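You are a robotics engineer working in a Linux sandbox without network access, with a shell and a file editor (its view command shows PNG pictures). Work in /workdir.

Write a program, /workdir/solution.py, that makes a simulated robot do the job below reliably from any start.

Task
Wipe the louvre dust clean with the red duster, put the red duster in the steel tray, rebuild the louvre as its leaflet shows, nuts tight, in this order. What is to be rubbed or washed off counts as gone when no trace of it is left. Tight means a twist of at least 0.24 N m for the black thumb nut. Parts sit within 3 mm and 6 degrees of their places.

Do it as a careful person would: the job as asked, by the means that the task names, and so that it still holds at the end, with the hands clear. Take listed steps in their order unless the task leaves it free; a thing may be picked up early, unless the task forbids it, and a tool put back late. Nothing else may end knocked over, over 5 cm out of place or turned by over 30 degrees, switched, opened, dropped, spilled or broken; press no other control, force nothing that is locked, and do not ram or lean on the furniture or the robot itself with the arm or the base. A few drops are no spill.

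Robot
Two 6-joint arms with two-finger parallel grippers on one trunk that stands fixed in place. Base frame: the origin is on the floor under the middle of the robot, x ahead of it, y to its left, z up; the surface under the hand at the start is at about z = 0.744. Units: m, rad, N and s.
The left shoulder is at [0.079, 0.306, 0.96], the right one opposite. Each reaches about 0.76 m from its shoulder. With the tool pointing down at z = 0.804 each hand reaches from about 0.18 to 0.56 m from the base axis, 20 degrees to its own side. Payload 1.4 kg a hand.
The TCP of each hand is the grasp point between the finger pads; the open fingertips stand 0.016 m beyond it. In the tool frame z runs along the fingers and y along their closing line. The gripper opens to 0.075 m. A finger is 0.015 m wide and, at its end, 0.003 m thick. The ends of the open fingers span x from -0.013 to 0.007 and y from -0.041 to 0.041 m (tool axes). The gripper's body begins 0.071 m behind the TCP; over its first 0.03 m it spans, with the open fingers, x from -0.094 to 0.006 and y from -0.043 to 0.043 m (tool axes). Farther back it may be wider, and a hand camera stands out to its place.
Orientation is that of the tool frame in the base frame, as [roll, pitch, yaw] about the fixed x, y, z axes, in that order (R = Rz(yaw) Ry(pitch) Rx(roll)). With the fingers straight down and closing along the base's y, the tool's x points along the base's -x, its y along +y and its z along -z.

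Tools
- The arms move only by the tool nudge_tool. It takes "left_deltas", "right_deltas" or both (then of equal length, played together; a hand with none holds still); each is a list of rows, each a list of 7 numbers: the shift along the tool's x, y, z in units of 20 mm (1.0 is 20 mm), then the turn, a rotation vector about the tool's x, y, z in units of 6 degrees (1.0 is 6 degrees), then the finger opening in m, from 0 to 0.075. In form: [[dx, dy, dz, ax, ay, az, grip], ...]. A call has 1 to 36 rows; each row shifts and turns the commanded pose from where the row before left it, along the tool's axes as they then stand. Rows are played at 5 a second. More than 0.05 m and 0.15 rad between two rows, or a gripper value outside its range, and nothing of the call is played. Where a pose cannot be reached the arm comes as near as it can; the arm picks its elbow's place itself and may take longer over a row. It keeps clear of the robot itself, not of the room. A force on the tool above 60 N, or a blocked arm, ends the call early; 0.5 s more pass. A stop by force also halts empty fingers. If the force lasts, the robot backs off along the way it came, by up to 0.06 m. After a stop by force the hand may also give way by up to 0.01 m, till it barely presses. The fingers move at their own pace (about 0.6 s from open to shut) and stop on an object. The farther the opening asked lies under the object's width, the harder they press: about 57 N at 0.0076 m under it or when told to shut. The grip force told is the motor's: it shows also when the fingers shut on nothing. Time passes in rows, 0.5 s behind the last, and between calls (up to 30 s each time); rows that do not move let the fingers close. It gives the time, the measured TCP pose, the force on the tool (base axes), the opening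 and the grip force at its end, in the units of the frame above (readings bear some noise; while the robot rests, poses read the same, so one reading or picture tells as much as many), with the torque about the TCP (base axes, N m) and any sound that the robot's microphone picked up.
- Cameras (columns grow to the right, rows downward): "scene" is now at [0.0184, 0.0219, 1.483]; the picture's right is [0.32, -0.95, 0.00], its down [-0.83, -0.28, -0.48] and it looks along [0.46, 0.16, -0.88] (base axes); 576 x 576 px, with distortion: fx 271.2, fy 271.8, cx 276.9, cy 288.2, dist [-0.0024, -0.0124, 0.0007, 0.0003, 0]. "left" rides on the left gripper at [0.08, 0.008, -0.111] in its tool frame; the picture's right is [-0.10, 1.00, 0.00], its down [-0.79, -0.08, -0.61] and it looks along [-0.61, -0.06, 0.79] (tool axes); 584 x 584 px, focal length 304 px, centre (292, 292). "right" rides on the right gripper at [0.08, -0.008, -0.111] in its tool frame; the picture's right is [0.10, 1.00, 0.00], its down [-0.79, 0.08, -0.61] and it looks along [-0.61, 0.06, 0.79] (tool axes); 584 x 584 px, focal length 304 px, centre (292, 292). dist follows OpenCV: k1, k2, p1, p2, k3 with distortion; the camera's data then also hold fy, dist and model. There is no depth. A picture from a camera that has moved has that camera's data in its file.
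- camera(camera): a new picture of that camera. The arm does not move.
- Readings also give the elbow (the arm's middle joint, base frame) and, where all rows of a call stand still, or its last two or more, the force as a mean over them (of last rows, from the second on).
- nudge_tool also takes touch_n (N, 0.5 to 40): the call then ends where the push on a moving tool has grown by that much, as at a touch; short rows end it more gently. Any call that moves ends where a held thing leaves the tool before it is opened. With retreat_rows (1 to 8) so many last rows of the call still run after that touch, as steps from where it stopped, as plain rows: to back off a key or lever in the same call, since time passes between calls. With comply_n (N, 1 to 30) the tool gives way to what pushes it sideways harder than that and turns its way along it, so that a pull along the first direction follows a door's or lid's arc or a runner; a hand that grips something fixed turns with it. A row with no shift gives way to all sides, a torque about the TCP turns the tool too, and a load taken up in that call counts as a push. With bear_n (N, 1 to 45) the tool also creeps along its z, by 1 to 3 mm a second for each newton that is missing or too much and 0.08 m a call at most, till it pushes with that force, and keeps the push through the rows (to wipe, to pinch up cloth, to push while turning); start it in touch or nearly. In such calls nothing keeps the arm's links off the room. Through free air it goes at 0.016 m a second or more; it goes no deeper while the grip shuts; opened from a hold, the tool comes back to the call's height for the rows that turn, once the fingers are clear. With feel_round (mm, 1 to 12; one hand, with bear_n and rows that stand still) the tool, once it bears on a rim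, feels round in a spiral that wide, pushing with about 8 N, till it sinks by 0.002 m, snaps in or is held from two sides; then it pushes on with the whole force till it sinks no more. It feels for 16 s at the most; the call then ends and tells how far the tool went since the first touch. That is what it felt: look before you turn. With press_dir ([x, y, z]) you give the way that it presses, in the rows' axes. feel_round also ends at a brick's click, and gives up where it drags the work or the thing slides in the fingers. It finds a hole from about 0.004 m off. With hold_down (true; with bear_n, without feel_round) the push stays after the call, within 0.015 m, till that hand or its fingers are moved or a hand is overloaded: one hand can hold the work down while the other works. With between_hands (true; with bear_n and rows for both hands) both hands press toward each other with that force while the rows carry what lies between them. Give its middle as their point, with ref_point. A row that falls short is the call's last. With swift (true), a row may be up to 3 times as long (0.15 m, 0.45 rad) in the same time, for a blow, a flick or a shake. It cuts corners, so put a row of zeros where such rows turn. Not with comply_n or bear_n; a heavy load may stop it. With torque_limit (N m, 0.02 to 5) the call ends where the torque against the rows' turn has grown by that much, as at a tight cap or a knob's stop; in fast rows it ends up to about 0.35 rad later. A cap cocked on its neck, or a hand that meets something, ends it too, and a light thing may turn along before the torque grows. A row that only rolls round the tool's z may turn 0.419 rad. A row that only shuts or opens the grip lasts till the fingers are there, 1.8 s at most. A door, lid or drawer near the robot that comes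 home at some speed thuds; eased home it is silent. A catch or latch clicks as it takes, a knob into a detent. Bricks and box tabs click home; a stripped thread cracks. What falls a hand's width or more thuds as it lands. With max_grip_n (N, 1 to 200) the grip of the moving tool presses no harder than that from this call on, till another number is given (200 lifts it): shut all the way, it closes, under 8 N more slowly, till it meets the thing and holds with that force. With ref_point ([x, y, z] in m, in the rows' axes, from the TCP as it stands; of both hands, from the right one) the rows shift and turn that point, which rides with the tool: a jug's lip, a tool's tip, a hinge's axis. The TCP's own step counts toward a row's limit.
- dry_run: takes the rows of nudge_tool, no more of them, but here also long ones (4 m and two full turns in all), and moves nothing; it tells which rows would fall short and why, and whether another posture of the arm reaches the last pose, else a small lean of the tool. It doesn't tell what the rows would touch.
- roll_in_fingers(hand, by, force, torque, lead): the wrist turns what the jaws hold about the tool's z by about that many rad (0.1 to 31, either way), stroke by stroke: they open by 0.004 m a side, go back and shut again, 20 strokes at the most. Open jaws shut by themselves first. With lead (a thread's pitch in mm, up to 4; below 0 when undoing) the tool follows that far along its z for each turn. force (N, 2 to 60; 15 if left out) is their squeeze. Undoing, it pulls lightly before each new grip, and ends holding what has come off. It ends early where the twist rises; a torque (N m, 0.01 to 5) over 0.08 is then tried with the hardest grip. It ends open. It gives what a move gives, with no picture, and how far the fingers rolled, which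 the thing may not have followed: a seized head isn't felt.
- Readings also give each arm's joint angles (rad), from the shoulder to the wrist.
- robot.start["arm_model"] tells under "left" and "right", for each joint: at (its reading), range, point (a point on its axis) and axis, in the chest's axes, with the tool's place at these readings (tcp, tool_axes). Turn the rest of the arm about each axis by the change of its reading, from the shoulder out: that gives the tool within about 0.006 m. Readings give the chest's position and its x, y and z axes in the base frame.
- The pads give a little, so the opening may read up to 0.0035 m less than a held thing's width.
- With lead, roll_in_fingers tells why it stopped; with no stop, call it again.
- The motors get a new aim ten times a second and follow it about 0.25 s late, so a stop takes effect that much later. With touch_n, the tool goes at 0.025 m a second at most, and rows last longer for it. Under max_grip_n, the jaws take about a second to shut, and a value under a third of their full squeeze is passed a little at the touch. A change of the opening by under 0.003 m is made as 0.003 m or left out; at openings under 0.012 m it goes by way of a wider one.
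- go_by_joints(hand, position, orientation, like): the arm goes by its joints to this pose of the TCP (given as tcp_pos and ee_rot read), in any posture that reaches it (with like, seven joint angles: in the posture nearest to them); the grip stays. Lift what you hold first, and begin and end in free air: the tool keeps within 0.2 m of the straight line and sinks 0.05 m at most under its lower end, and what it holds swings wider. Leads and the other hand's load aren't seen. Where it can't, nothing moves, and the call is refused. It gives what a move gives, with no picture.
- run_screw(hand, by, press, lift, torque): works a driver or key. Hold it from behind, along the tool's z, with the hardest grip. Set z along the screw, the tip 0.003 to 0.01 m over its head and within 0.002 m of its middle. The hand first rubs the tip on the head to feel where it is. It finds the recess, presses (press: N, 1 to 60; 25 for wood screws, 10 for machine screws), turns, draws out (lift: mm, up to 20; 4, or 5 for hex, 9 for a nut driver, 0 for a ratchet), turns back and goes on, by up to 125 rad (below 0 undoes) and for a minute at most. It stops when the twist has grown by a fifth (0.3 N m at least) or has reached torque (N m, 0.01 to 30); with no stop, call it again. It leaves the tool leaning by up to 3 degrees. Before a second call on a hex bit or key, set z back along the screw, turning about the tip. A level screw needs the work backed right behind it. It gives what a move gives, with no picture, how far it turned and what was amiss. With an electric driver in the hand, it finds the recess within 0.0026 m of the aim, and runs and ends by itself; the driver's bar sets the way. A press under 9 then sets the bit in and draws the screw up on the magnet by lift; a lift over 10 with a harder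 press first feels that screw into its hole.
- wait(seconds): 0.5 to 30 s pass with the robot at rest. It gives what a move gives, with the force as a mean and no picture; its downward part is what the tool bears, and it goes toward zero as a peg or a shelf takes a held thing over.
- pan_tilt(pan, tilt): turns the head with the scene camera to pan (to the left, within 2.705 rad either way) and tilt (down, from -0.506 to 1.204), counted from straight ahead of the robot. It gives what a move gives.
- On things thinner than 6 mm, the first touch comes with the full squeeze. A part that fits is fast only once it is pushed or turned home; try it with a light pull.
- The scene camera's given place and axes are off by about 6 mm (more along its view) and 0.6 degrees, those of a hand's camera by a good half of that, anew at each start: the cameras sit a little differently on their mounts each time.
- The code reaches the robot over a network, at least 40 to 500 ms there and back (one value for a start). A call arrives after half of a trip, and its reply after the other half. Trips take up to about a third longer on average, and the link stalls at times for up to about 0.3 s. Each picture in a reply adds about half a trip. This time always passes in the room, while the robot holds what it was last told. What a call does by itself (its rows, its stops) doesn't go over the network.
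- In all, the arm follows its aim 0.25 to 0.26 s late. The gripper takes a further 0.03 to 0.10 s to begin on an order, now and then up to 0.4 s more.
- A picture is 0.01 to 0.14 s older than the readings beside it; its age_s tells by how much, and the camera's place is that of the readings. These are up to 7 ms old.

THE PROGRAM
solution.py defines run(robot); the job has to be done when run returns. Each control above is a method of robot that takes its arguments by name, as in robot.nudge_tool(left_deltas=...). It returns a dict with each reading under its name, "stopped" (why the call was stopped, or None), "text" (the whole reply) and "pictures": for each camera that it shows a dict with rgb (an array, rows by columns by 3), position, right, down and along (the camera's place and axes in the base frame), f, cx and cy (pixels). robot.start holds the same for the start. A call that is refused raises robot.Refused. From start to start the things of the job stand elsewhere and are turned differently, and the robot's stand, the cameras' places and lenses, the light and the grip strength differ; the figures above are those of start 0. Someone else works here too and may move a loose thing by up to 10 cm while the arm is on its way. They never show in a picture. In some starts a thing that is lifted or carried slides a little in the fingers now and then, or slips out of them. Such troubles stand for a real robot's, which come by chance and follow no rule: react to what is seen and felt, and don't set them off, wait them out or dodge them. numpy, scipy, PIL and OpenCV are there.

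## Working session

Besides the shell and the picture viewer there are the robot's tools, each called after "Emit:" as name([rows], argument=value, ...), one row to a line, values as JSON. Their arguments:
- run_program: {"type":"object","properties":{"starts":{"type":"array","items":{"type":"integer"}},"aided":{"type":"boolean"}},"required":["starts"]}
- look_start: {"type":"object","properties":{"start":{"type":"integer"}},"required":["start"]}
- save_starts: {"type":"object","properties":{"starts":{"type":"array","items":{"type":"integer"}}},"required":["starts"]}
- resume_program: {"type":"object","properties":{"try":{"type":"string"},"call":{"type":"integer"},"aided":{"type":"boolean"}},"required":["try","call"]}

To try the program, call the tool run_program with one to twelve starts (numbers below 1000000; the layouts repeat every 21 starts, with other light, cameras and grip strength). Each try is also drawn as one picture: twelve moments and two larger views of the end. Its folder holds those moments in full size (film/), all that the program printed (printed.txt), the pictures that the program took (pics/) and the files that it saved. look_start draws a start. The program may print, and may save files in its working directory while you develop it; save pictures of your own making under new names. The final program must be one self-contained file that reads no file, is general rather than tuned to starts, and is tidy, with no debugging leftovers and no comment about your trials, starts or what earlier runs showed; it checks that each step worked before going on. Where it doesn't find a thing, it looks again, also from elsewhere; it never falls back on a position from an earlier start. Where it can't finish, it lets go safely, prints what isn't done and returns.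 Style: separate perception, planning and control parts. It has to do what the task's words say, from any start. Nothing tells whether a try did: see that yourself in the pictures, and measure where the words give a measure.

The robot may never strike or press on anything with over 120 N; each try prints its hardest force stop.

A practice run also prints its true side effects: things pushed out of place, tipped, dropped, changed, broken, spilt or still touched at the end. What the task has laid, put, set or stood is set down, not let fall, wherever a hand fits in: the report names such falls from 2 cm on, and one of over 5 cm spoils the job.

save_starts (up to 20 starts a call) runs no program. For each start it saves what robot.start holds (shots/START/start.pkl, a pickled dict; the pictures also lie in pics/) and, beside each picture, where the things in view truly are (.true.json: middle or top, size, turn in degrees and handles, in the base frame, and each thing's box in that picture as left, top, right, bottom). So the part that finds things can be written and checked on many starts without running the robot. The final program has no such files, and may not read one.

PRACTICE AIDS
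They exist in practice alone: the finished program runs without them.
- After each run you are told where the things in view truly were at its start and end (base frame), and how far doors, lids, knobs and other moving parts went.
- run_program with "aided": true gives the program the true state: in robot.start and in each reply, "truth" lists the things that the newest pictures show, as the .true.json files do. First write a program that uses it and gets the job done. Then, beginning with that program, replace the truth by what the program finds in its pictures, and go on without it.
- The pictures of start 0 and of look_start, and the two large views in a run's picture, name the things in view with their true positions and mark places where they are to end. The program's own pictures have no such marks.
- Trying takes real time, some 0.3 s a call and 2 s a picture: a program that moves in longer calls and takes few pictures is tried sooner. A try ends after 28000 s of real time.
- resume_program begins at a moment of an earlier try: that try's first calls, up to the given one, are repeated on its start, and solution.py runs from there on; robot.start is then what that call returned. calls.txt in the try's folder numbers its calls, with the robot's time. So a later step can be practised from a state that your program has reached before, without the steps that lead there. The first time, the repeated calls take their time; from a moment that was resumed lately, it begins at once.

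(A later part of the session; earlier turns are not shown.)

```bash
cd /workdir; cat dev/e5.py; cat dev/mont.py; cat dev/snaps.py; cat dev/ba0.py; cat dev/ba1.py
```

```text
import pickle
def run(robot):
    K={'left':Kinematics(1),'right':Kinematics(-1)};last=[robot.start];n=[0]
    rd=lambda h:pose(last[0][h+'_tcp_pos'],Rotation.from_euler('xyz',last[0][h+'_ee_rot']).as_matrix())
    cmd={h:rd(h) for h in K};snaps=[]
    truth={}
    def note(r):
        for t in r.get('truth',[]): truth[(t['name'],tuple(np.round(t.get('centre') or t['top'],2)))]=t
    note(robot.start)
    def go(h,T):
        k=K[h];q0,q1=k.inverse(cmd[h]),k.inverse(T)
        for m in range(1,80):
            P=k.forward(q0+np.outer(np.arange(m+1)/m,q1-q0));d=untwist(inv(P[:-1])@P[1:])
            if norm(d[:,:3]).max()<0.14 and norm(d[:,3:]).max()<0.045: break
        rows=np.c_[d[:,3:]/0.02,d[:,:3]/(6*DEG),np.full(m,0.075)].tolist()
        for i in range(0,m,36): last[0]=robot.nudge_tool(**{h+'_deltas':rows[i:i+36]})
        if last[0]['stopped']: print(h,last[0]['stopped'])
        cmd[h]=T
    def snap(c,name):
        r=robot.camera(camera=c);note(r);snaps.append(dict(pic=r['pictures'][c],read={k:v for k,v in last[0].items() if k not in('pictures','truth')},cam=c,name=name))
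    def park(h):
        s=K[h].side;a=s*95*DEG;go(h,pose(K[h].root+[0.25*np.cos(a),0.25*np.sin(a),0.03],tool_axes(a,5*DEG)))
    for h in K: snaps.append(dict(pic=robot.start['pictures'][h],read={k:v for k,v in last[0].items() if k not in('pictures','truth')},cam=h,name='start'))
    for h in K: park(h)
    snap('scene','scene0')
    d=[t for t in truth.values() if t['name']=='louvre dust'][0];F=flat_pose(*d['centre'],(d['yaw']+90)*DEG)@pose([-0.135,0,0]);c=place_of(F)
    pan=np.arctan2(c[1],c[0]+0.05)
    for i,p in enumerate((0,0.5,-0.5)):
        robot.pan_tilt(pan=float(pan+p),tilt=1.0);snap('scene',f'scene{i+1}')
    def view(h,pt,dist,yaw=None,ytol=30,minz=0.05,wt=1):
        y,t,dd,row=grid(span(100,10)*DEG,np.arange(0,46,5)*DEG,dist*np.array([1,1.2,1.5,1.8]),np.array([14,22,30])*DEG)
        rel=pt-K[h].root;y=y+np.arctan2(rel[1],rel[0]);R=tool_axes(y,t);ray=(R@np.stack([-np.sin(row),0*row,np.cos(row)],-1)[...,None])[...,0]
        T=pose(pt-ray*dd[:,None]-R@[0.08,0,-0.111],R);cost=wt*(t+row)+2*dd/dist+abs(wrap(y-(np.arctan2(rel[1],rel[0]) if yaw is None else yaw)))*30/ytol
        ok=(K[h].slack(K[h].inverse(T))>0.1)&(T[:,2,3]>c[2]+minz)&(apply(inv(F),place_of(T))[:,0]<0.25)&(norm(place_of(T)[:,:2]-K[h].root[:2])>0.15)&(T[:,0,3]>0.15)
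        if not ok.any(): return None
        return T[np.where(ok,cost,99).argmin()]
    W=lambda u,v,z=0:apply(F,[[u,v,z]])[0];fy=yaw_of(F)
    for h in K:
        todo=[('cal',W(0.02,0),0.32,None)]+[('cal',W(u,v),dd,fy+y*DEG) for u,v,dd,y in((0.02,0,0.2,0),(0.02,0.08,0.22,60),(0.02,-0.08,0.22,-60),(0.1,0.03,0.2,-25),(-0.03,-0.03,0.2,25))]
        P=lambda name:[np.array(t.get('centre') or t['top']) for t in truth.values() if t['name']==name]
        va=np.array(P('washed vane'));sv=apply(inv(F),va)[:,1]
        things=[('rackL',va[sv>0].mean(0),0.22,fy),('rackL',va[sv>0].mean(0)+F[:3,0]*-0.03,0.17,fy),('rackR',va[sv<0].mean(0),0.22,fy),('rackR',va[sv<0].mean(0)+F[:3,0]*-0.03,0.17,fy)]
        things+=[('strips',np.mean(P('trim strip'),0),0.3,None),('bar',P('tie bar')[0],0.22,None),('bar',P('tie bar')[0],0.22,fy-K[h].side*80*DEG),('duster',P('red duster')[0],0.24,None),('tray',(P('steel tray') or [W(0,-0.45)])[0],0.26,None),('dust',W(0.135,0),0.2,fy),('nuts',W(0.22,0.3),0.3,None)]
        for th in things:
            if norm(th[1][:2]-K[h].root[:2])==min(norm(th[1][:2]-k.root[:2]) for k in K.values()): todo.append(th)
        go(h,pose(K[h].root+[0.28,0,0.02],tool_axes(0,10*DEG)))
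        for name,pt,dd,y in todo:
            T=view(h,pt,dd,y)
            if T is None: print('none',h,name);continue
            go(h,T);snap(h,name)
        go(h,pose(K[h].root+[0.28,0,0.02],tool_axes(0,10*DEG)));park(h)
    for s in snaps: s['pic']=dict(s['pic'],rgb=None)
    pickle.dump(dict(snaps=snaps,truth=list(truth.values()),start={k:v for k,v in robot.start.items() if k!='pictures'}),open('data.pkl','wb'))
    try: open('/workdir/NOTES.md').read();print('can read workdir')
    except Exception as e: print(e)
import sys
from PIL import Image
# usage: mont.py out cols scale rot files[:x0,y0,x1,y1]...
out,cols,sc,rot=sys.argv[1],int(sys.argv[2]),float(sys.argv[3]),int(sys.argv[4])
ims=[]
for a in sys.argv[5:]:
    f,*c=a.split(':'); im=Image.open(f).convert('RGB')
    if c: im=im.crop(tuple(int(v) for v in c[0].split(',')))
    im=im.resize((int(im.width*sc),int(im.height*sc)),Image.BICUBIC).rotate(rot,expand=True); ims.append(im)
w=max(i.width for i in ims);h=max(i.height for i in ims)
M=Image.new('RGB',(w*cols,h*((len(ims)+cols-1)//cols)))
for k,i in enumerate(ims): M.paste(i,(k%cols*w,k//cols*h))
M.save(out)
import pickle,glob,numpy as np,cv2
def load(run):
    return [dict(pickle.load(open(f,'rb')),file=f) for f in sorted(glob.glob(f'/workdir/runs/{run}*/snap*.pkl'))]
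def sheet(ims,out,cols=3,sc=1,rot=False):
    ims=[cv2.resize(i,None,fx=sc,fy=sc,interpolation=cv2.INTER_CUBIC if sc>=1 else cv2.INTER_AREA) for i in ims]
    if rot: ims=[i[::-1,::-1] for i in ims]
    h=max(i.shape[0] for i in ims);w=max(i.shape[1] for i in ims)
    M=np.zeros((h*((len(ims)+cols-1)//cols),w*cols,3),np.uint8)
    for k,i in enumerate(ims): M[k//cols*h:k//cols*h+i.shape[0],k%cols*w:k%cols*w+i.shape[1]]=i if i.ndim==3 else i[...,None]
    cv2.imwrite('/workdir/v/'+out+'.png',M[...,::-1])
def scatter(x,y,xl,yl,w=300,h=200,t=''):
    o=np.full((h,w,3),255,np.uint8);f=lambda a,b:(int((a+xl)/2/xl*w),int((yl-b)/2/yl*h))
    for g in np.arange(-100,100,10): cv2.line(o,f(g,-yl),f(g,yl),(220,220,220) if g else (0,0,0));cv2.line(o,f(-xl,g),f(xl,g),(220,220,220) if g else (0,0,0))
    for a,b in zip(np.clip(x,-xl*.98,xl*.98),y): cv2.circle(o,f(a,b),2,(200,0,0),-1)
    cv2.putText(o,t,(3,12),0,0.4,(0,0,255));cv2.rectangle(o,(0,0),(w-1,h-1),(0,0,255));return o
from snaps import *
from kin import *
from scipy.optimize import least_squares
from scipy.ndimage import map_coordinates,gaussian_filter
np.set_printoptions(precision=2,suppress=True,linewidth=200)
G0=dict(vo=165.,vi=131.,un=-102.,uf=147.,ui=84.5,bf=142.,bm=133.,bn=114.,bv=152.,b1=103.,b2=92.)
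def segs(g):
    g={k:v/1000 for k,v in g.items()};S=[]
    def poly(pts,sign,skip=()):
        for i in range(len(pts)):
            if i not in skip: S.append((np.r_[pts[i],0],np.r_[pts[(i+1)%len(pts)],0],sign))
    poly([(g['un'],-g['vo']),(g['uf'],-g['vo']),(g['uf'],g['vo']),(g['un'],g['vo'])],1,(1,))
    poly([(-g['ui'],-g['vi']),(g['ui'],-g['vi']),(g['ui'],g['vi']),(-g['ui'],g['vi'])],-1,(3,))
    poly([(g['bn'],-g['b2']),(g['bm'],-g['b1']),(g['bm'],-g['bv']),(g['bf'],-g['bv']),(g['bf'],g['bv']),(g['bm'],g['bv']),(g['bm'],g['b1']),(g['bn'],g['b2'])],-1,(3,))
    S.append((np.r_[g['uf'],-g['vo'],0],np.r_[g['uf'],g['vo'],0],1))
    S.append((np.r_[-g['ui'],g['vi'],0],np.r_[-g['ui'],-g['vi'],0],-1))
    return S
NS=[max(2,int(np.linalg.norm(b-a)/0.005)) for a,b,s in segs(G0)]
def samples(g):
    P=[];N=[];I=[]
    for k,((a,b,s),n) in enumerate(zip(segs(g),NS)):
        t=(np.arange(n)+0.7)/(n+0.4);P.append(a+t[:,None]*(b-a));d=(b-a)/np.linalg.norm(b-a);N.append(np.tile(d*s,(n,1)));I+=[k]*n
    return np.vstack(P),np.vstack(N),np.array(I)
def proj(X,R,t,f=303.8):
    Y=(X-t)@R;return Y[:,:2]/np.maximum(Y[:,2:],1e-3)*f+291.5
def gray(rgb): return gaussian_filter(rgb.astype(np.float32)@np.float32([.4,.4,.2]),0.6)
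def measure(im,mask,P,T,R,t,r):
    a=proj(P,R,t);b=proj(P+T*1e-3,R,t);d=b-a;d/=np.linalg.norm(d,axis=1)[:,None]+1e-12;n=np.c_[d[:,1],-d[:,0]]
    s=np.arange(-r-1,r+1.01,0.5)
    q=a[:,None]+n[:,None]*s[None,:,None]
    v=np.mean([map_coordinates(im,(q+d[:,None]*k)[...,::-1].transpose(2,0,1),order=1,mode='nearest') for k in(-1.5,0,1.5)],0)
    g=v[:,2:]-v[:,:-2];s=s[1:-1]
    i=(g*(1-0.3*(s/r)**2))[:,1:-1].argmax(1)+1;k=np.arange(len(P))
    den=g[k,i-1]-2*g[k,i]+g[k,i+1];off=s[i]+0.25*(g[k,i-1]-g[k,i+1])/np.minimum(den,-1e-6)
    m=a+n*off[:,None]
    ok=(g[k,i]>5)&(g[k,i]>=g[k,i-1])&(g[k,i]>=g[k,i+1])&(a.min(1)>3)&(a.max(1)<580)&((P-t)@R[:,2]>0.03)
    mi=np.clip(m.round().astype(int),0,583);ok&=~mask[mi[:,1],mi[:,0]]
    return m,n,ok,g[k,i]
def track(im,mask,g,R,t,rs=(30,20,12,7,4,3,2.5),c=None):
    P,T,I=samples(g);R0_,t0=R,t
    for r in rs:
        m,n,ok,_=measure(im,mask,P,T,R,t,r)
        def res(x):
            R2=Rv(x[:3])@R;t2=t+x[3:]
            return np.r_[((proj(P[ok],R2,t2)-m[ok])*n[ok]).sum(1)/max(r/6,0.4),Rot.from_matrix(R2@R0_.T).as_rotvec()/0.05,(t2-t0)/0.015]
        s=least_squares(res,np.zeros(6),loss='cauchy',x_scale=[1,1,1,.2,.2,.2]);R=Rv(s.x[:3])@R;t=t+s.x[3:]
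    e=((proj(P,R,t)-m)*n).sum(1)
    a=proj(P,R,t);ai=np.clip(a.round().astype(int),0,583);vis=(a.min(1)>3)&(a.max(1)<580)&~mask[ai[:,1],ai[:,0]]&((P-t)@R[:,2]>0.03)
    return R,t,(ok&(abs(e)<1)).sum(),vis.sum()
def gmask(S,h):
    mx=np.max([s['pic']['rgb'].max(2) for s in S if s['cam']==h and s['name'] is None],0)
    md=np.percentile([s['pic']['rgb'].max(2) for s in S if s['cam']==h and s['name'] is None],80,axis=0)
    m=(md<85).astype(np.uint8);m[:240]=0
    return cv2.dilate(cv2.morphologyEx(m,cv2.MORPH_CLOSE,np.ones((9,9))),np.ones((7,7)))>0
def draw(rgb,P,R,t,sc=1,col=(255,0,0)):
    o=cv2.resize(rgb,None,fx=sc,fy=sc,interpolation=cv2.INTER_CUBIC)
    for u,v in proj(P,R,t):
        if abs(u)<2000 and abs(v)<2000: cv2.circle(o,(int(((u+.5)*sc-.5)*16),int(((v+.5)*sc-.5)*16)),12,col,-1,cv2.LINE_AA,4)
    return o
if __name__=='__main__':
    S=load('004');F=Rz(D(9));c=np.array([0.493,0.041,0.775])+F@[-0.125,0,0]
    out={};ims=[]
    for h in('left','right'):
        mask=gmask(S,h);dR=np.eye(3);dt=np.zeros(3)
        for i,s in enumerate(S):
            if s['cam']!=h or s['name']=='grip': continue
            p=s['pic'];R=F.T@np.c_[p['right'],p['down'],p['along']];R=Rot.from_matrix(R).as_matrix();t=F.T@(p['position']-c)
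            im=gray(p['rgb'])
            r=max([track(im,mask,G0,R,t,rs) for rs in((30,20,12,7,4,3,2.5),(45,30,20,12,7,4,3,2.5),(15,10,7,4,3,2.5))],key=lambda r:r[2])
            out[i]=r;print(i,h,r[2],r[3],np.degrees(Rot.from_matrix(r[0]@R.T).as_rotvec()),(r[1]-t)*1000) if i%4==0 else 0
            if i%8==0: ims.append(draw(p['rgb'],samples(G0)[0],r[0],r[1])[:400])
    pickle.dump(out,open('ba0.pkl','wb'));sheet(ims[:9],'a',3)
from snaps import *
from kin import *
import rect
from scipy.optimize import least_squares
from scipy.ndimage import map_coordinates,gaussian_filter
from ba0 import gmask,draw,proj,gray,measure
np.set_printoptions(precision=2,suppress=True,linewidth=200)
G0={'vo':165.,'vi': 132.7, 'un': 104.4, 'uf': 157.9, 'ui': 85.7, 'bf': 154.0, 'bm': 144.1, 'bn': 119.6, 'bv': 155.6, 'b1': 105.5, 'b2': 90.7, 'bm2': 140.6,'ut':73.5,'zt':-4.,'pitch':28.,'sw':4.,'pu':5.5,'pv':142.}
def segs(g):
    g={k:v/1000 for k,v in g.items()};S=[]
    def poly(pts,sign,z=0,skip=()):
        for i in range(len(pts)):
            if i not in skip: S.append((np.r_[pts[i],z],np.r_[pts[(i+1)%len(pts)],z],sign))
    poly([(-g['un'],-g['vo']),(g['uf'],-g['vo']),(g['uf'],g['vo']),(-g['un'],g['vo'])],1)
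    ui,vi,pu,pv=g['ui'],g['vi'],g['pu'],g['pv']
    poly([(-ui,-vi),(-pu,-vi),(-pu,-pv),(pu,-pv),(pu,-vi),(ui,-vi),(ui,vi),(pu,vi),(pu,pv),(-pu,pv),(-pu,vi),(-ui,vi)],-1)
    poly([(g['bn'],-g['b2']),(g['bm2'],-g['b1']),(g['bm'],-g['bv']),(g['bf'],-g['bv']),(g['bf'],g['bv']),(g['bm'],g['bv']),(g['bm2'],g['b1']),(g['bn'],g['b2'])],-1)
    e=[-vi]+[(k-4)*g['pitch']+s*g['sw'] for k in range(9) for s in(-1,1)]+[vi]
    for k in range(10):
        a,b=e[2*k],e[2*k+1];skip=[1]+([0] if k==0 else [])+([2] if k==9 else [])
        poly([(g['ut'],a),(ui-0.003,a),(ui-0.003,b),(g['ut'],b)],1,g['zt'],skip)
        poly([(-g['ut'],a),(-ui+0.003,a),(-ui+0.003,b),(-g['ut'],b)],-1,g['zt'],skip)
    return S
NS=[max(2,int(np.linalg.norm(b-a)/0.005)) for a,b,s in segs(G0)]
def samples(g):
    P=[];N=[];I=[]
    for k,((a,b,s),n) in enumerate(zip(segs(g),NS)):
        t=(np.arange(n)+1)/(n+1);P.append(a+t[:,None]*(b-a));d=(b-a)/np.linalg.norm(b-a);N.append(np.tile(d*s,(n,1)));I+=[k]*n
    return np.vstack(P),np.vstack(N),np.array(I)
def jac(P,R,t,n):
    Y=(P-t)@R;gY=np.c_[n[:,0]/Y[:,2],n[:,1]/Y[:,2],-(n*Y[:,:2]).sum(1)/Y[:,2]**2]*303.8;gX=gY@R.T
    return np.c_[-np.cross(P-t,gX),-gX],gX
def track(im,mask,M,R,t,rs):
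    P,T,I=M;R0_,t0=R,t;W=np.diag([1/0.05**2]*3+[1/0.015**2]*3)
    for r in rs:
        m,n,ok,_=measure(im,mask,P,T,R,t,r);sg=max(r/5,0.4)
        for it in range(4):
            e=((proj(P[ok],R,t)-m[ok])*n[ok]).sum(1);J=jac(P[ok],R,t,n[ok])[0];w=1/(sg*sg+e*e)
            d=np.r_[Rot.from_matrix(R@R0_.T).as_rotvec(),t-t0]
            x=-np.linalg.solve(J.T@(J*w[:,None])+W,J.T@(w*e)+W@d);R=Rv(x[:3])@R;t=t+x[3:]
    e=((proj(P,R,t)-m)*n).sum(1)
    a=proj(P,R,t);ai=np.clip(a.round().astype(int),0,583);vis=(a.min(1)>3)&(a.max(1)<580)&~mask[ai[:,1],ai[:,0]]&((P-t)@R[:,2]>0.03)
    return R,t,int((ok&(abs(e)<1)).sum()),int(vis.sum())
def coarse(im,mask,M,R,t,K=6):
    P,T,I=M;a=proj(P,R,t);k=(a.min(1)>-40)&(a.max(1)<624)&((P-t)@R[:,2]>0.03);P=P[k];T=T[k];a=a[k]
    d=proj(P+T*1e-3,R,t)-a;d/=np.linalg.norm(d,axis=1)[:,None];n=np.c_[d[:,1],-d[:,0]]
    gy,gx=np.gradient(gaussian_filter(im,2.5));s=1/np.sqrt(gx*gx+gy*gy+16);G=np.dstack([gx*s,gy*s])*~mask[...,None];G=np.pad(G,((1,1),(1,1),(0,0)))
    Y=(P-t)@R;g=np.radians(np.arange(-6,6.1,0.6));W=np.array([(x,y,z) for x in g for y in g for z in np.radians(np.arange(-6,6.1,1.5))])
    Z=np.einsum('kij,nj->kni',Rv(W),Y);uv=np.clip((Z[...,:2]/Z[...,2:]*303.8+293).astype(int),0,585)
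    sc=(G[uv[...,1],uv[...,0]]*n).sum(2);sc=(np.maximum(sc,0)**2).sum(1);out=[]
    for _ in range(K):
        j=sc.argmax();out.append(R@Rv(W[j]).T);sc[np.linalg.norm(W-W[j],axis=1)<D(1.6)]=-1
    return out
def ba(data,g,fixed=('vo',),rounds=4):
    ks=[k for k in g if k not in fixed]
    for rnd in range(rounds):
        M=samples(g);P=M[0];dP=np.array([samples(dict(g,**{k:g[k]+1}))[0]-P for k in ks]);H=np.eye(len(ks))*0.1;b=np.zeros(len(ks))
        for d in data:
            d['R'],d['t'],d['in'],d['vis']=track(d['im'],d['mask'],M,d['R'],d['t'],(4,2.5))
            if d['in']<0.55*d['vis']: continue
            m,n,ok,_=measure(d['im'],d['mask'],P,M[1],d['R'],d['t'],3);e=((proj(P,d['R'],d['t'])-m)*n).sum(1)[ok]
            J,gX=jac(P[ok],d['R'],d['t'],n[ok]);A=np.einsum('knj,nj->nk',dP[:,ok],gX);w=1/(0.25+e*e)
            Q=np.linalg.inv(J.T@(J*w[:,None])+np.eye(6));B=A.T@(J*w[:,None]);H+=A.T@(A*w[:,None])-B@Q@B.T;b+=A.T@(w*e)-B@Q@J.T@(w*e)
        x=-np.linalg.solve(H,b);g=dict(g,**{k:g[k]+v for k,v in zip(ks,x)})
    print({k:round(float(v),2) for k,v in g.items()},np.median([d['in']/d['vis'] for d in data]))
    return g
if __name__=='__main__':
    S=load('004');F=Rz(D(9));c=np.array([0.493,0.041,0.775])+F@[-0.135,0,0]
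    data=[];M=samples(G0)
    for h in('left','right'):
        mask=gmask(S,h)
        for i,s in enumerate(S):
            if s['cam']!=h or s['name']=='grip': continue
            p=s['pic'];R=F.T@np.c_[p['right'],p['down'],p['along']];R=Rot.from_matrix(R).as_matrix();t=F.T@(p['position']-c)
            im=gray(p['rgb'])
            r=max([track(im,mask,M,R1,t,(12,8,6,4,3,2.5)) for R1 in coarse(im,mask,M,R,t)],key=lambda r:r[2])
            data.append(dict(i=i,h=h,im=im,mask=mask,R=r[0],t=r[1]))
    g=ba(data,G0,rounds=6);g=ba(data,g,rounds=6);M=samples(g)
    pickle.dump((g,[{k:v for k,v in d.items() if k not in('im','mask')} for d in data]),open('ba1.pkl','wb'))
    print([(d['i'],round(d['in']/d['vis'],2)) for d in data if d['in']<0.6*d['vis']])
    sheet([draw(S[d['i']]['pic']['rgb'],M[0],d['R'],d['t'])[:400] for d in data[7::8][:9]],'a',3)
```

View /workdir/start0/pics/000_scene.png

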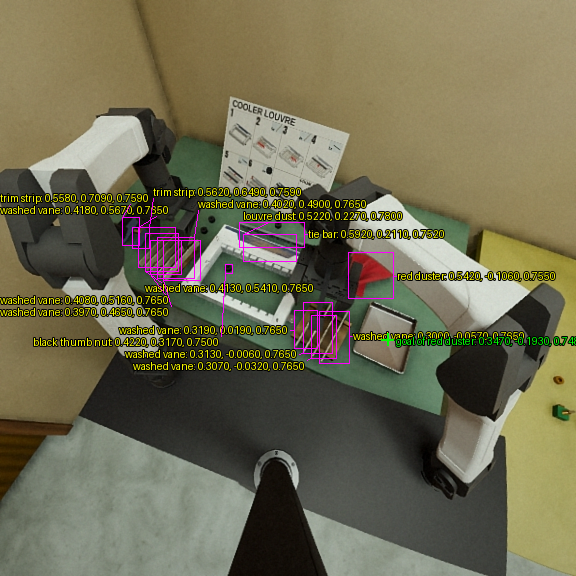

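```bash
cd /workdir; ls runs/007_start5 runs/007_start5/pics | head -80; python3 - <<'E'
import pickle
d=pickle.load(open('runs/007_start5/data.pkl','rb'))
print([(s['cam'],s['name']) for s in d['snaps']])
for t in d['truth']: print(t)
E
cat runs/007_start4/calls.txt | head -10
```

```text
runs/007_start5:
calls.txt
data.pkl
film
film.png
pics
printed.txt
solution.py

runs/007_start5/pics:
000_left.json
000_left.png
000_right.json
000_right.png
000_scene.json
000_scene.png
004_scene.json
004_scene.png
006_scene.json
006_scene.png
008_scene.json
008_scene.png
010_scene.json
010_scene.png
013_left.json
013_left.png
016_left.json
016_left.png
018_left.json
018_left.png
021_left.json
021_left.png
023_left.json
023_left.png
025_left.json
025_left.png
028_left.json
028_left.png
030_left.json
030_left.png
032_left.json
032_left.png
035_left.json
035_left.png
037_left.json
037_left.png
040_left.json
040_left.png
042_left.json
042_left.png
045_left.json
045_left.png
047_left.json
047_left.png
049_left.json
049_left.png
056_right.json
056_right.png
059_right.json
059_right.png
061_right.json
061_right.png
063_right.json
063_right.png
065_right.json
065_right.png
068_right.json
068_right.png
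070_right.json
070_right.png
[('left', 'start'), ('right', 'start'), ('scene', 'scene0'), ('scene', 'scene1'), ('scene', 'scene2'), ('scene', 'scene3'), ('left', 'cal'), ('left', 'cal'), ('left', 'cal'), ('left', 'cal'), ('left', 'cal'), ('left', 'cal'), ('left', 'rackL'), ('left', 'rackL'), ('left', 'rackR'), ('left', 'rackR'), ('left', 'strips'), ('left', 'bar'), ('left', 'bar'), ('left', 'duster'), ('left', 'dust'), ('left', 'nuts'), ('right', 'cal'), ('right', 'cal'), ('right', 'cal'), ('right', 'cal'), ('right', 'cal'), ('right', 'cal'), ('right', 'tray')]
{'name': 'red duster', 'centre': [0.548, 0.13, 0.76], 'corners': [[0.629, 0.067, 0.752], [0.591, 0.196, 0.748], [0.473, 0.187, 0.763], [0.499, 0.07, 0.749]], 'top_z': 0.79, 'own_corners': [[0.467, 0.152, 0.758], [0.519, 0.087, 0.748], [0.565, 0.037, 0.758], [0.633, 0.162, 0.751]], 'lies_open': 0.43}
{'name': 'louvre dust', 'centre': [0.443, 0.412, 0.784], 'size': [0.22, 0.04, 0.001], 'yaw': -76.0, 'tilt': 0, 'foot_top_z': [0.783, 0.784]}
{'name': 'steel tray', 'top': [0.415, -0.033, 0.751], 'size': [0.128, 0.158], 'yaw': -86.0}
{'name': 'washed vane', 'centre': [0.236, 0.689, 0.768], 'size': [0.004, 0.168, 0.026], 'yaw': -77.0, 'tilt': 0, 'foot_top_z': [0.755, 0.781]}
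{'name': 'washed vane', 'centre': [0.242, 0.663, 0.768], 'size': [0.004, 0.168, 0.026], 'yaw': -77.0, 'tilt': 0, 'foot_top_z': [0.755, 0.781]}
{'name': 'washed vane', 'centre': [0.248, 0.638, 0.768], 'size': [0.004, 0.168, 0.026], 'yaw': -77.0, 'tilt': 0, 'foot_top_z': [0.755, 0.781]}
{'name': 'washed vane', 'centre': [0.253, 0.613, 0.768], 'size': [0.004, 0.168, 0.026], 'yaw': -77.0, 'tilt': 0, 'foot_top_z': [0.755, 0.781]}
{'name': 'washed vane', 'centre': [0.259, 0.587, 0.768], 'size': [0.004, 0.168, 0.026], 'yaw': -77.0, 'tilt': 0, 'foot_top_z': [0.755, 0.781]}
{'name': 'washed vane', 'centre': [0.363, 0.174, 0.768], 'size': [0.004, 0.168, 0.026], 'yaw': -68.0, 'tilt': 0, 'foot_top_z': [0.755, 0.781]}
{'name': 'washed vane', 'centre': [0.372, 0.15, 0.768], 'size': [0.004, 0.168, 0.026], 'yaw': -68.0, 'tilt': 0, 'foot_top_z': [0.755, 0.781]}
{'name': 'washed vane', 'centre': [0.382, 0.126, 0.768], 'size': [0.004, 0.168, 0.026], 'yaw': -68.0, 'tilt': 0, 'foot_top_z': [0.755, 0.781]}
{'name': 'washed vane', 'centre': [0.392, 0.102, 0.768], 'size': [0.004, 0.168, 0.026], 'yaw': -68.0, 'tilt': 0, 'foot_top_z': [0.755, 0.781]}
{'name': 'tie bar', 'centre': [0.581, 0.385, 0.755], 'size': [0.28, 0.01, 0.016], 'yaw': -78.0, 'tilt': 0, 'foot_top_z': [0.747, 0.763]}
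{'name': 'trim strip', 'centre': [0.246, 0.857, 0.762], 'size': [0.326, 0.029, 0.006], 'yaw': 0.0, 'tilt': 0, 'foot_top_z': [0.759, 0.765]}
{'name': 'trim strip', 'centre': [0.246, 0.797, 0.762], 'size': [0.326, 0.029, 0.006], 'yaw': 0.0, 'tilt': 0, 'foot_top_z': [0.759, 0.765]}
{'name': 'black thumb nut', 'centre': [0.406, 0.701, 0.753], 'size': [0.024, 0.024, 0.013], 'yaw': -48.0, 'tilt': 0, 'foot_top_z': [0.747, 0.76]}
{'name': 'tie bar', 'centre': [0.556, 0.481, 0.755], 'size': [0.28, 0.01, 0.016], 'yaw': -78.0, 'tilt': 0, 'foot_top_z': [0.747, 0.763]}
1 1.9 s nudge_tool
2 5.0 s nudge_tool
3 5.2 s camera
4 6.5 s pan_tilt
5 6.7 s camera
6 8.3 s pan_tilt
7 8.4 s camera
8 10.4 s pan_tilt
9 10.6 s camera
10 13.7 s nudge_tool
```

```bash
cd /workdir; P=runs/007_start5/pics; python3 dev/mont.py v/a.png 2 1.3 0 $P/004_scene.png $P/006_scene.png $P/008_scene.png $P/010_scene.png; python3 dev/mont.py v/b.png 4 0.7 0 $P/013_left.png $P/016_left.png $P/028_left.png $P/030_left.png $P/032_left.png $P/035_left.png $P/037_left.png $P/040_left.png $P/042_left.png $P/045_left.png $P/047_left.png $P/049_left.png
```

```text
(no output)
```

View /workdir/v/a.png

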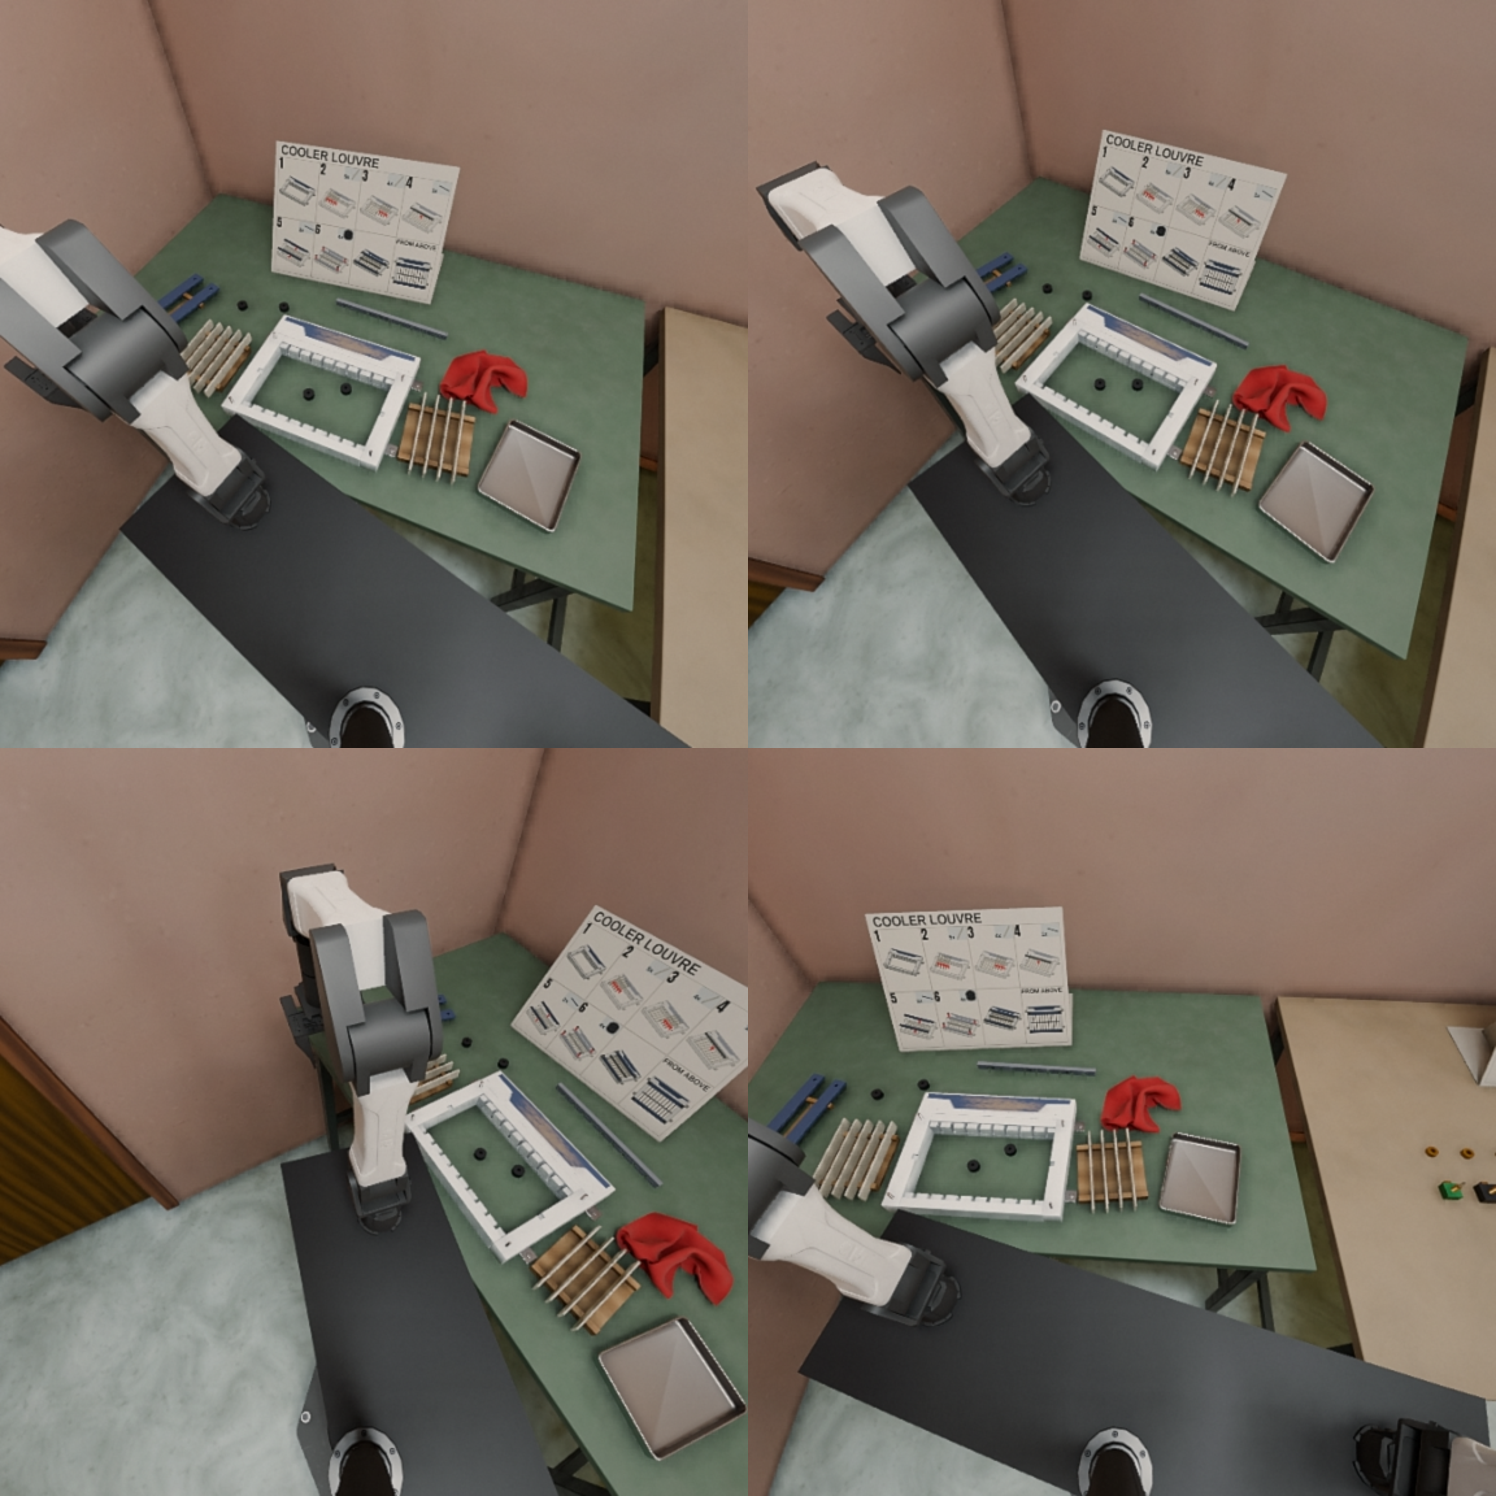

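View /workdir/v/b.png

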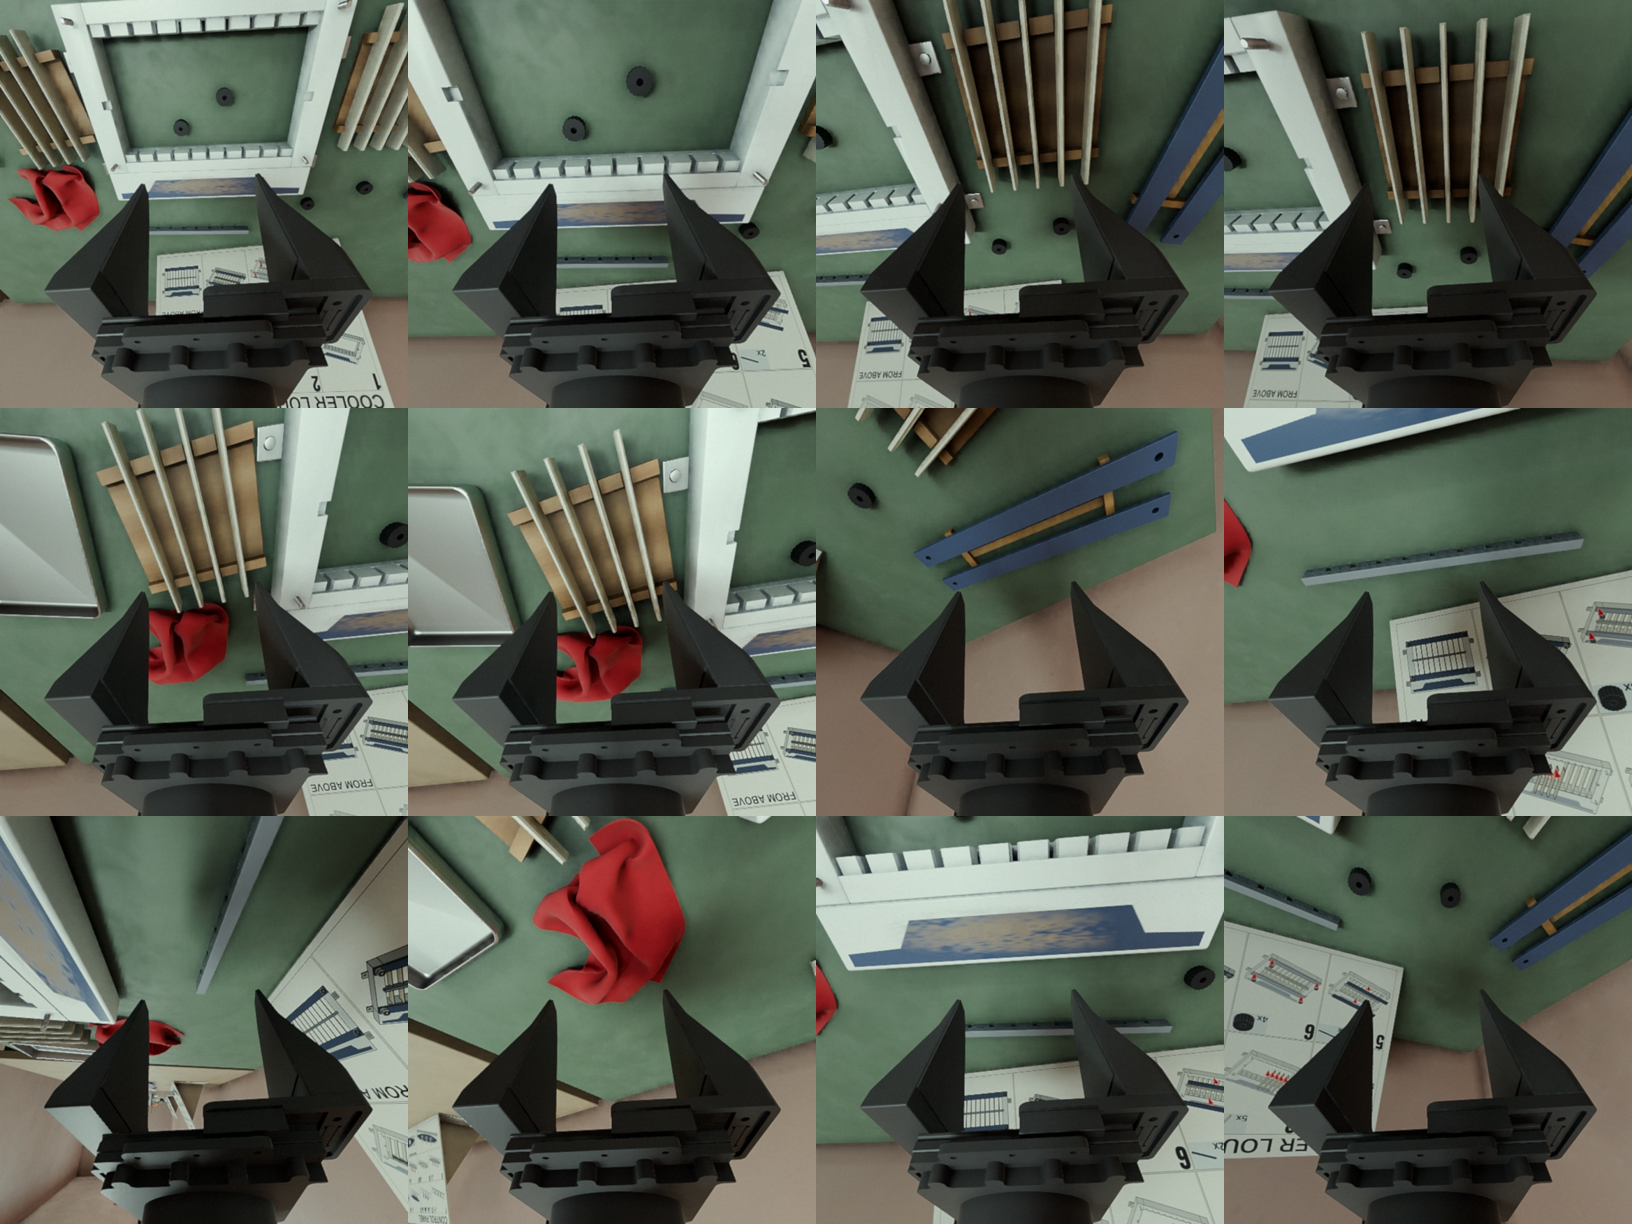

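```bash
cd /workdir; P=runs/007_start4/pics; ls $P | grep scene; python3 dev/mont.py v/a.png 3 1 0 $P/000_scene.png $P/003_scene.png $P/009_scene.png $P/007_scene.png $P/000_left.png; python3 dev/mont.py v/b.png 5 0.6 0 $(for i in $(seq 0 19); do ls shots/$i/pics/*scene.png; done)
```

```text
000_scene.json
000_scene.png
003_scene.json
003_scene.png
005_scene.json
005_scene.png
007_scene.json
007_scene.png
009_scene.json
009_scene.png
```

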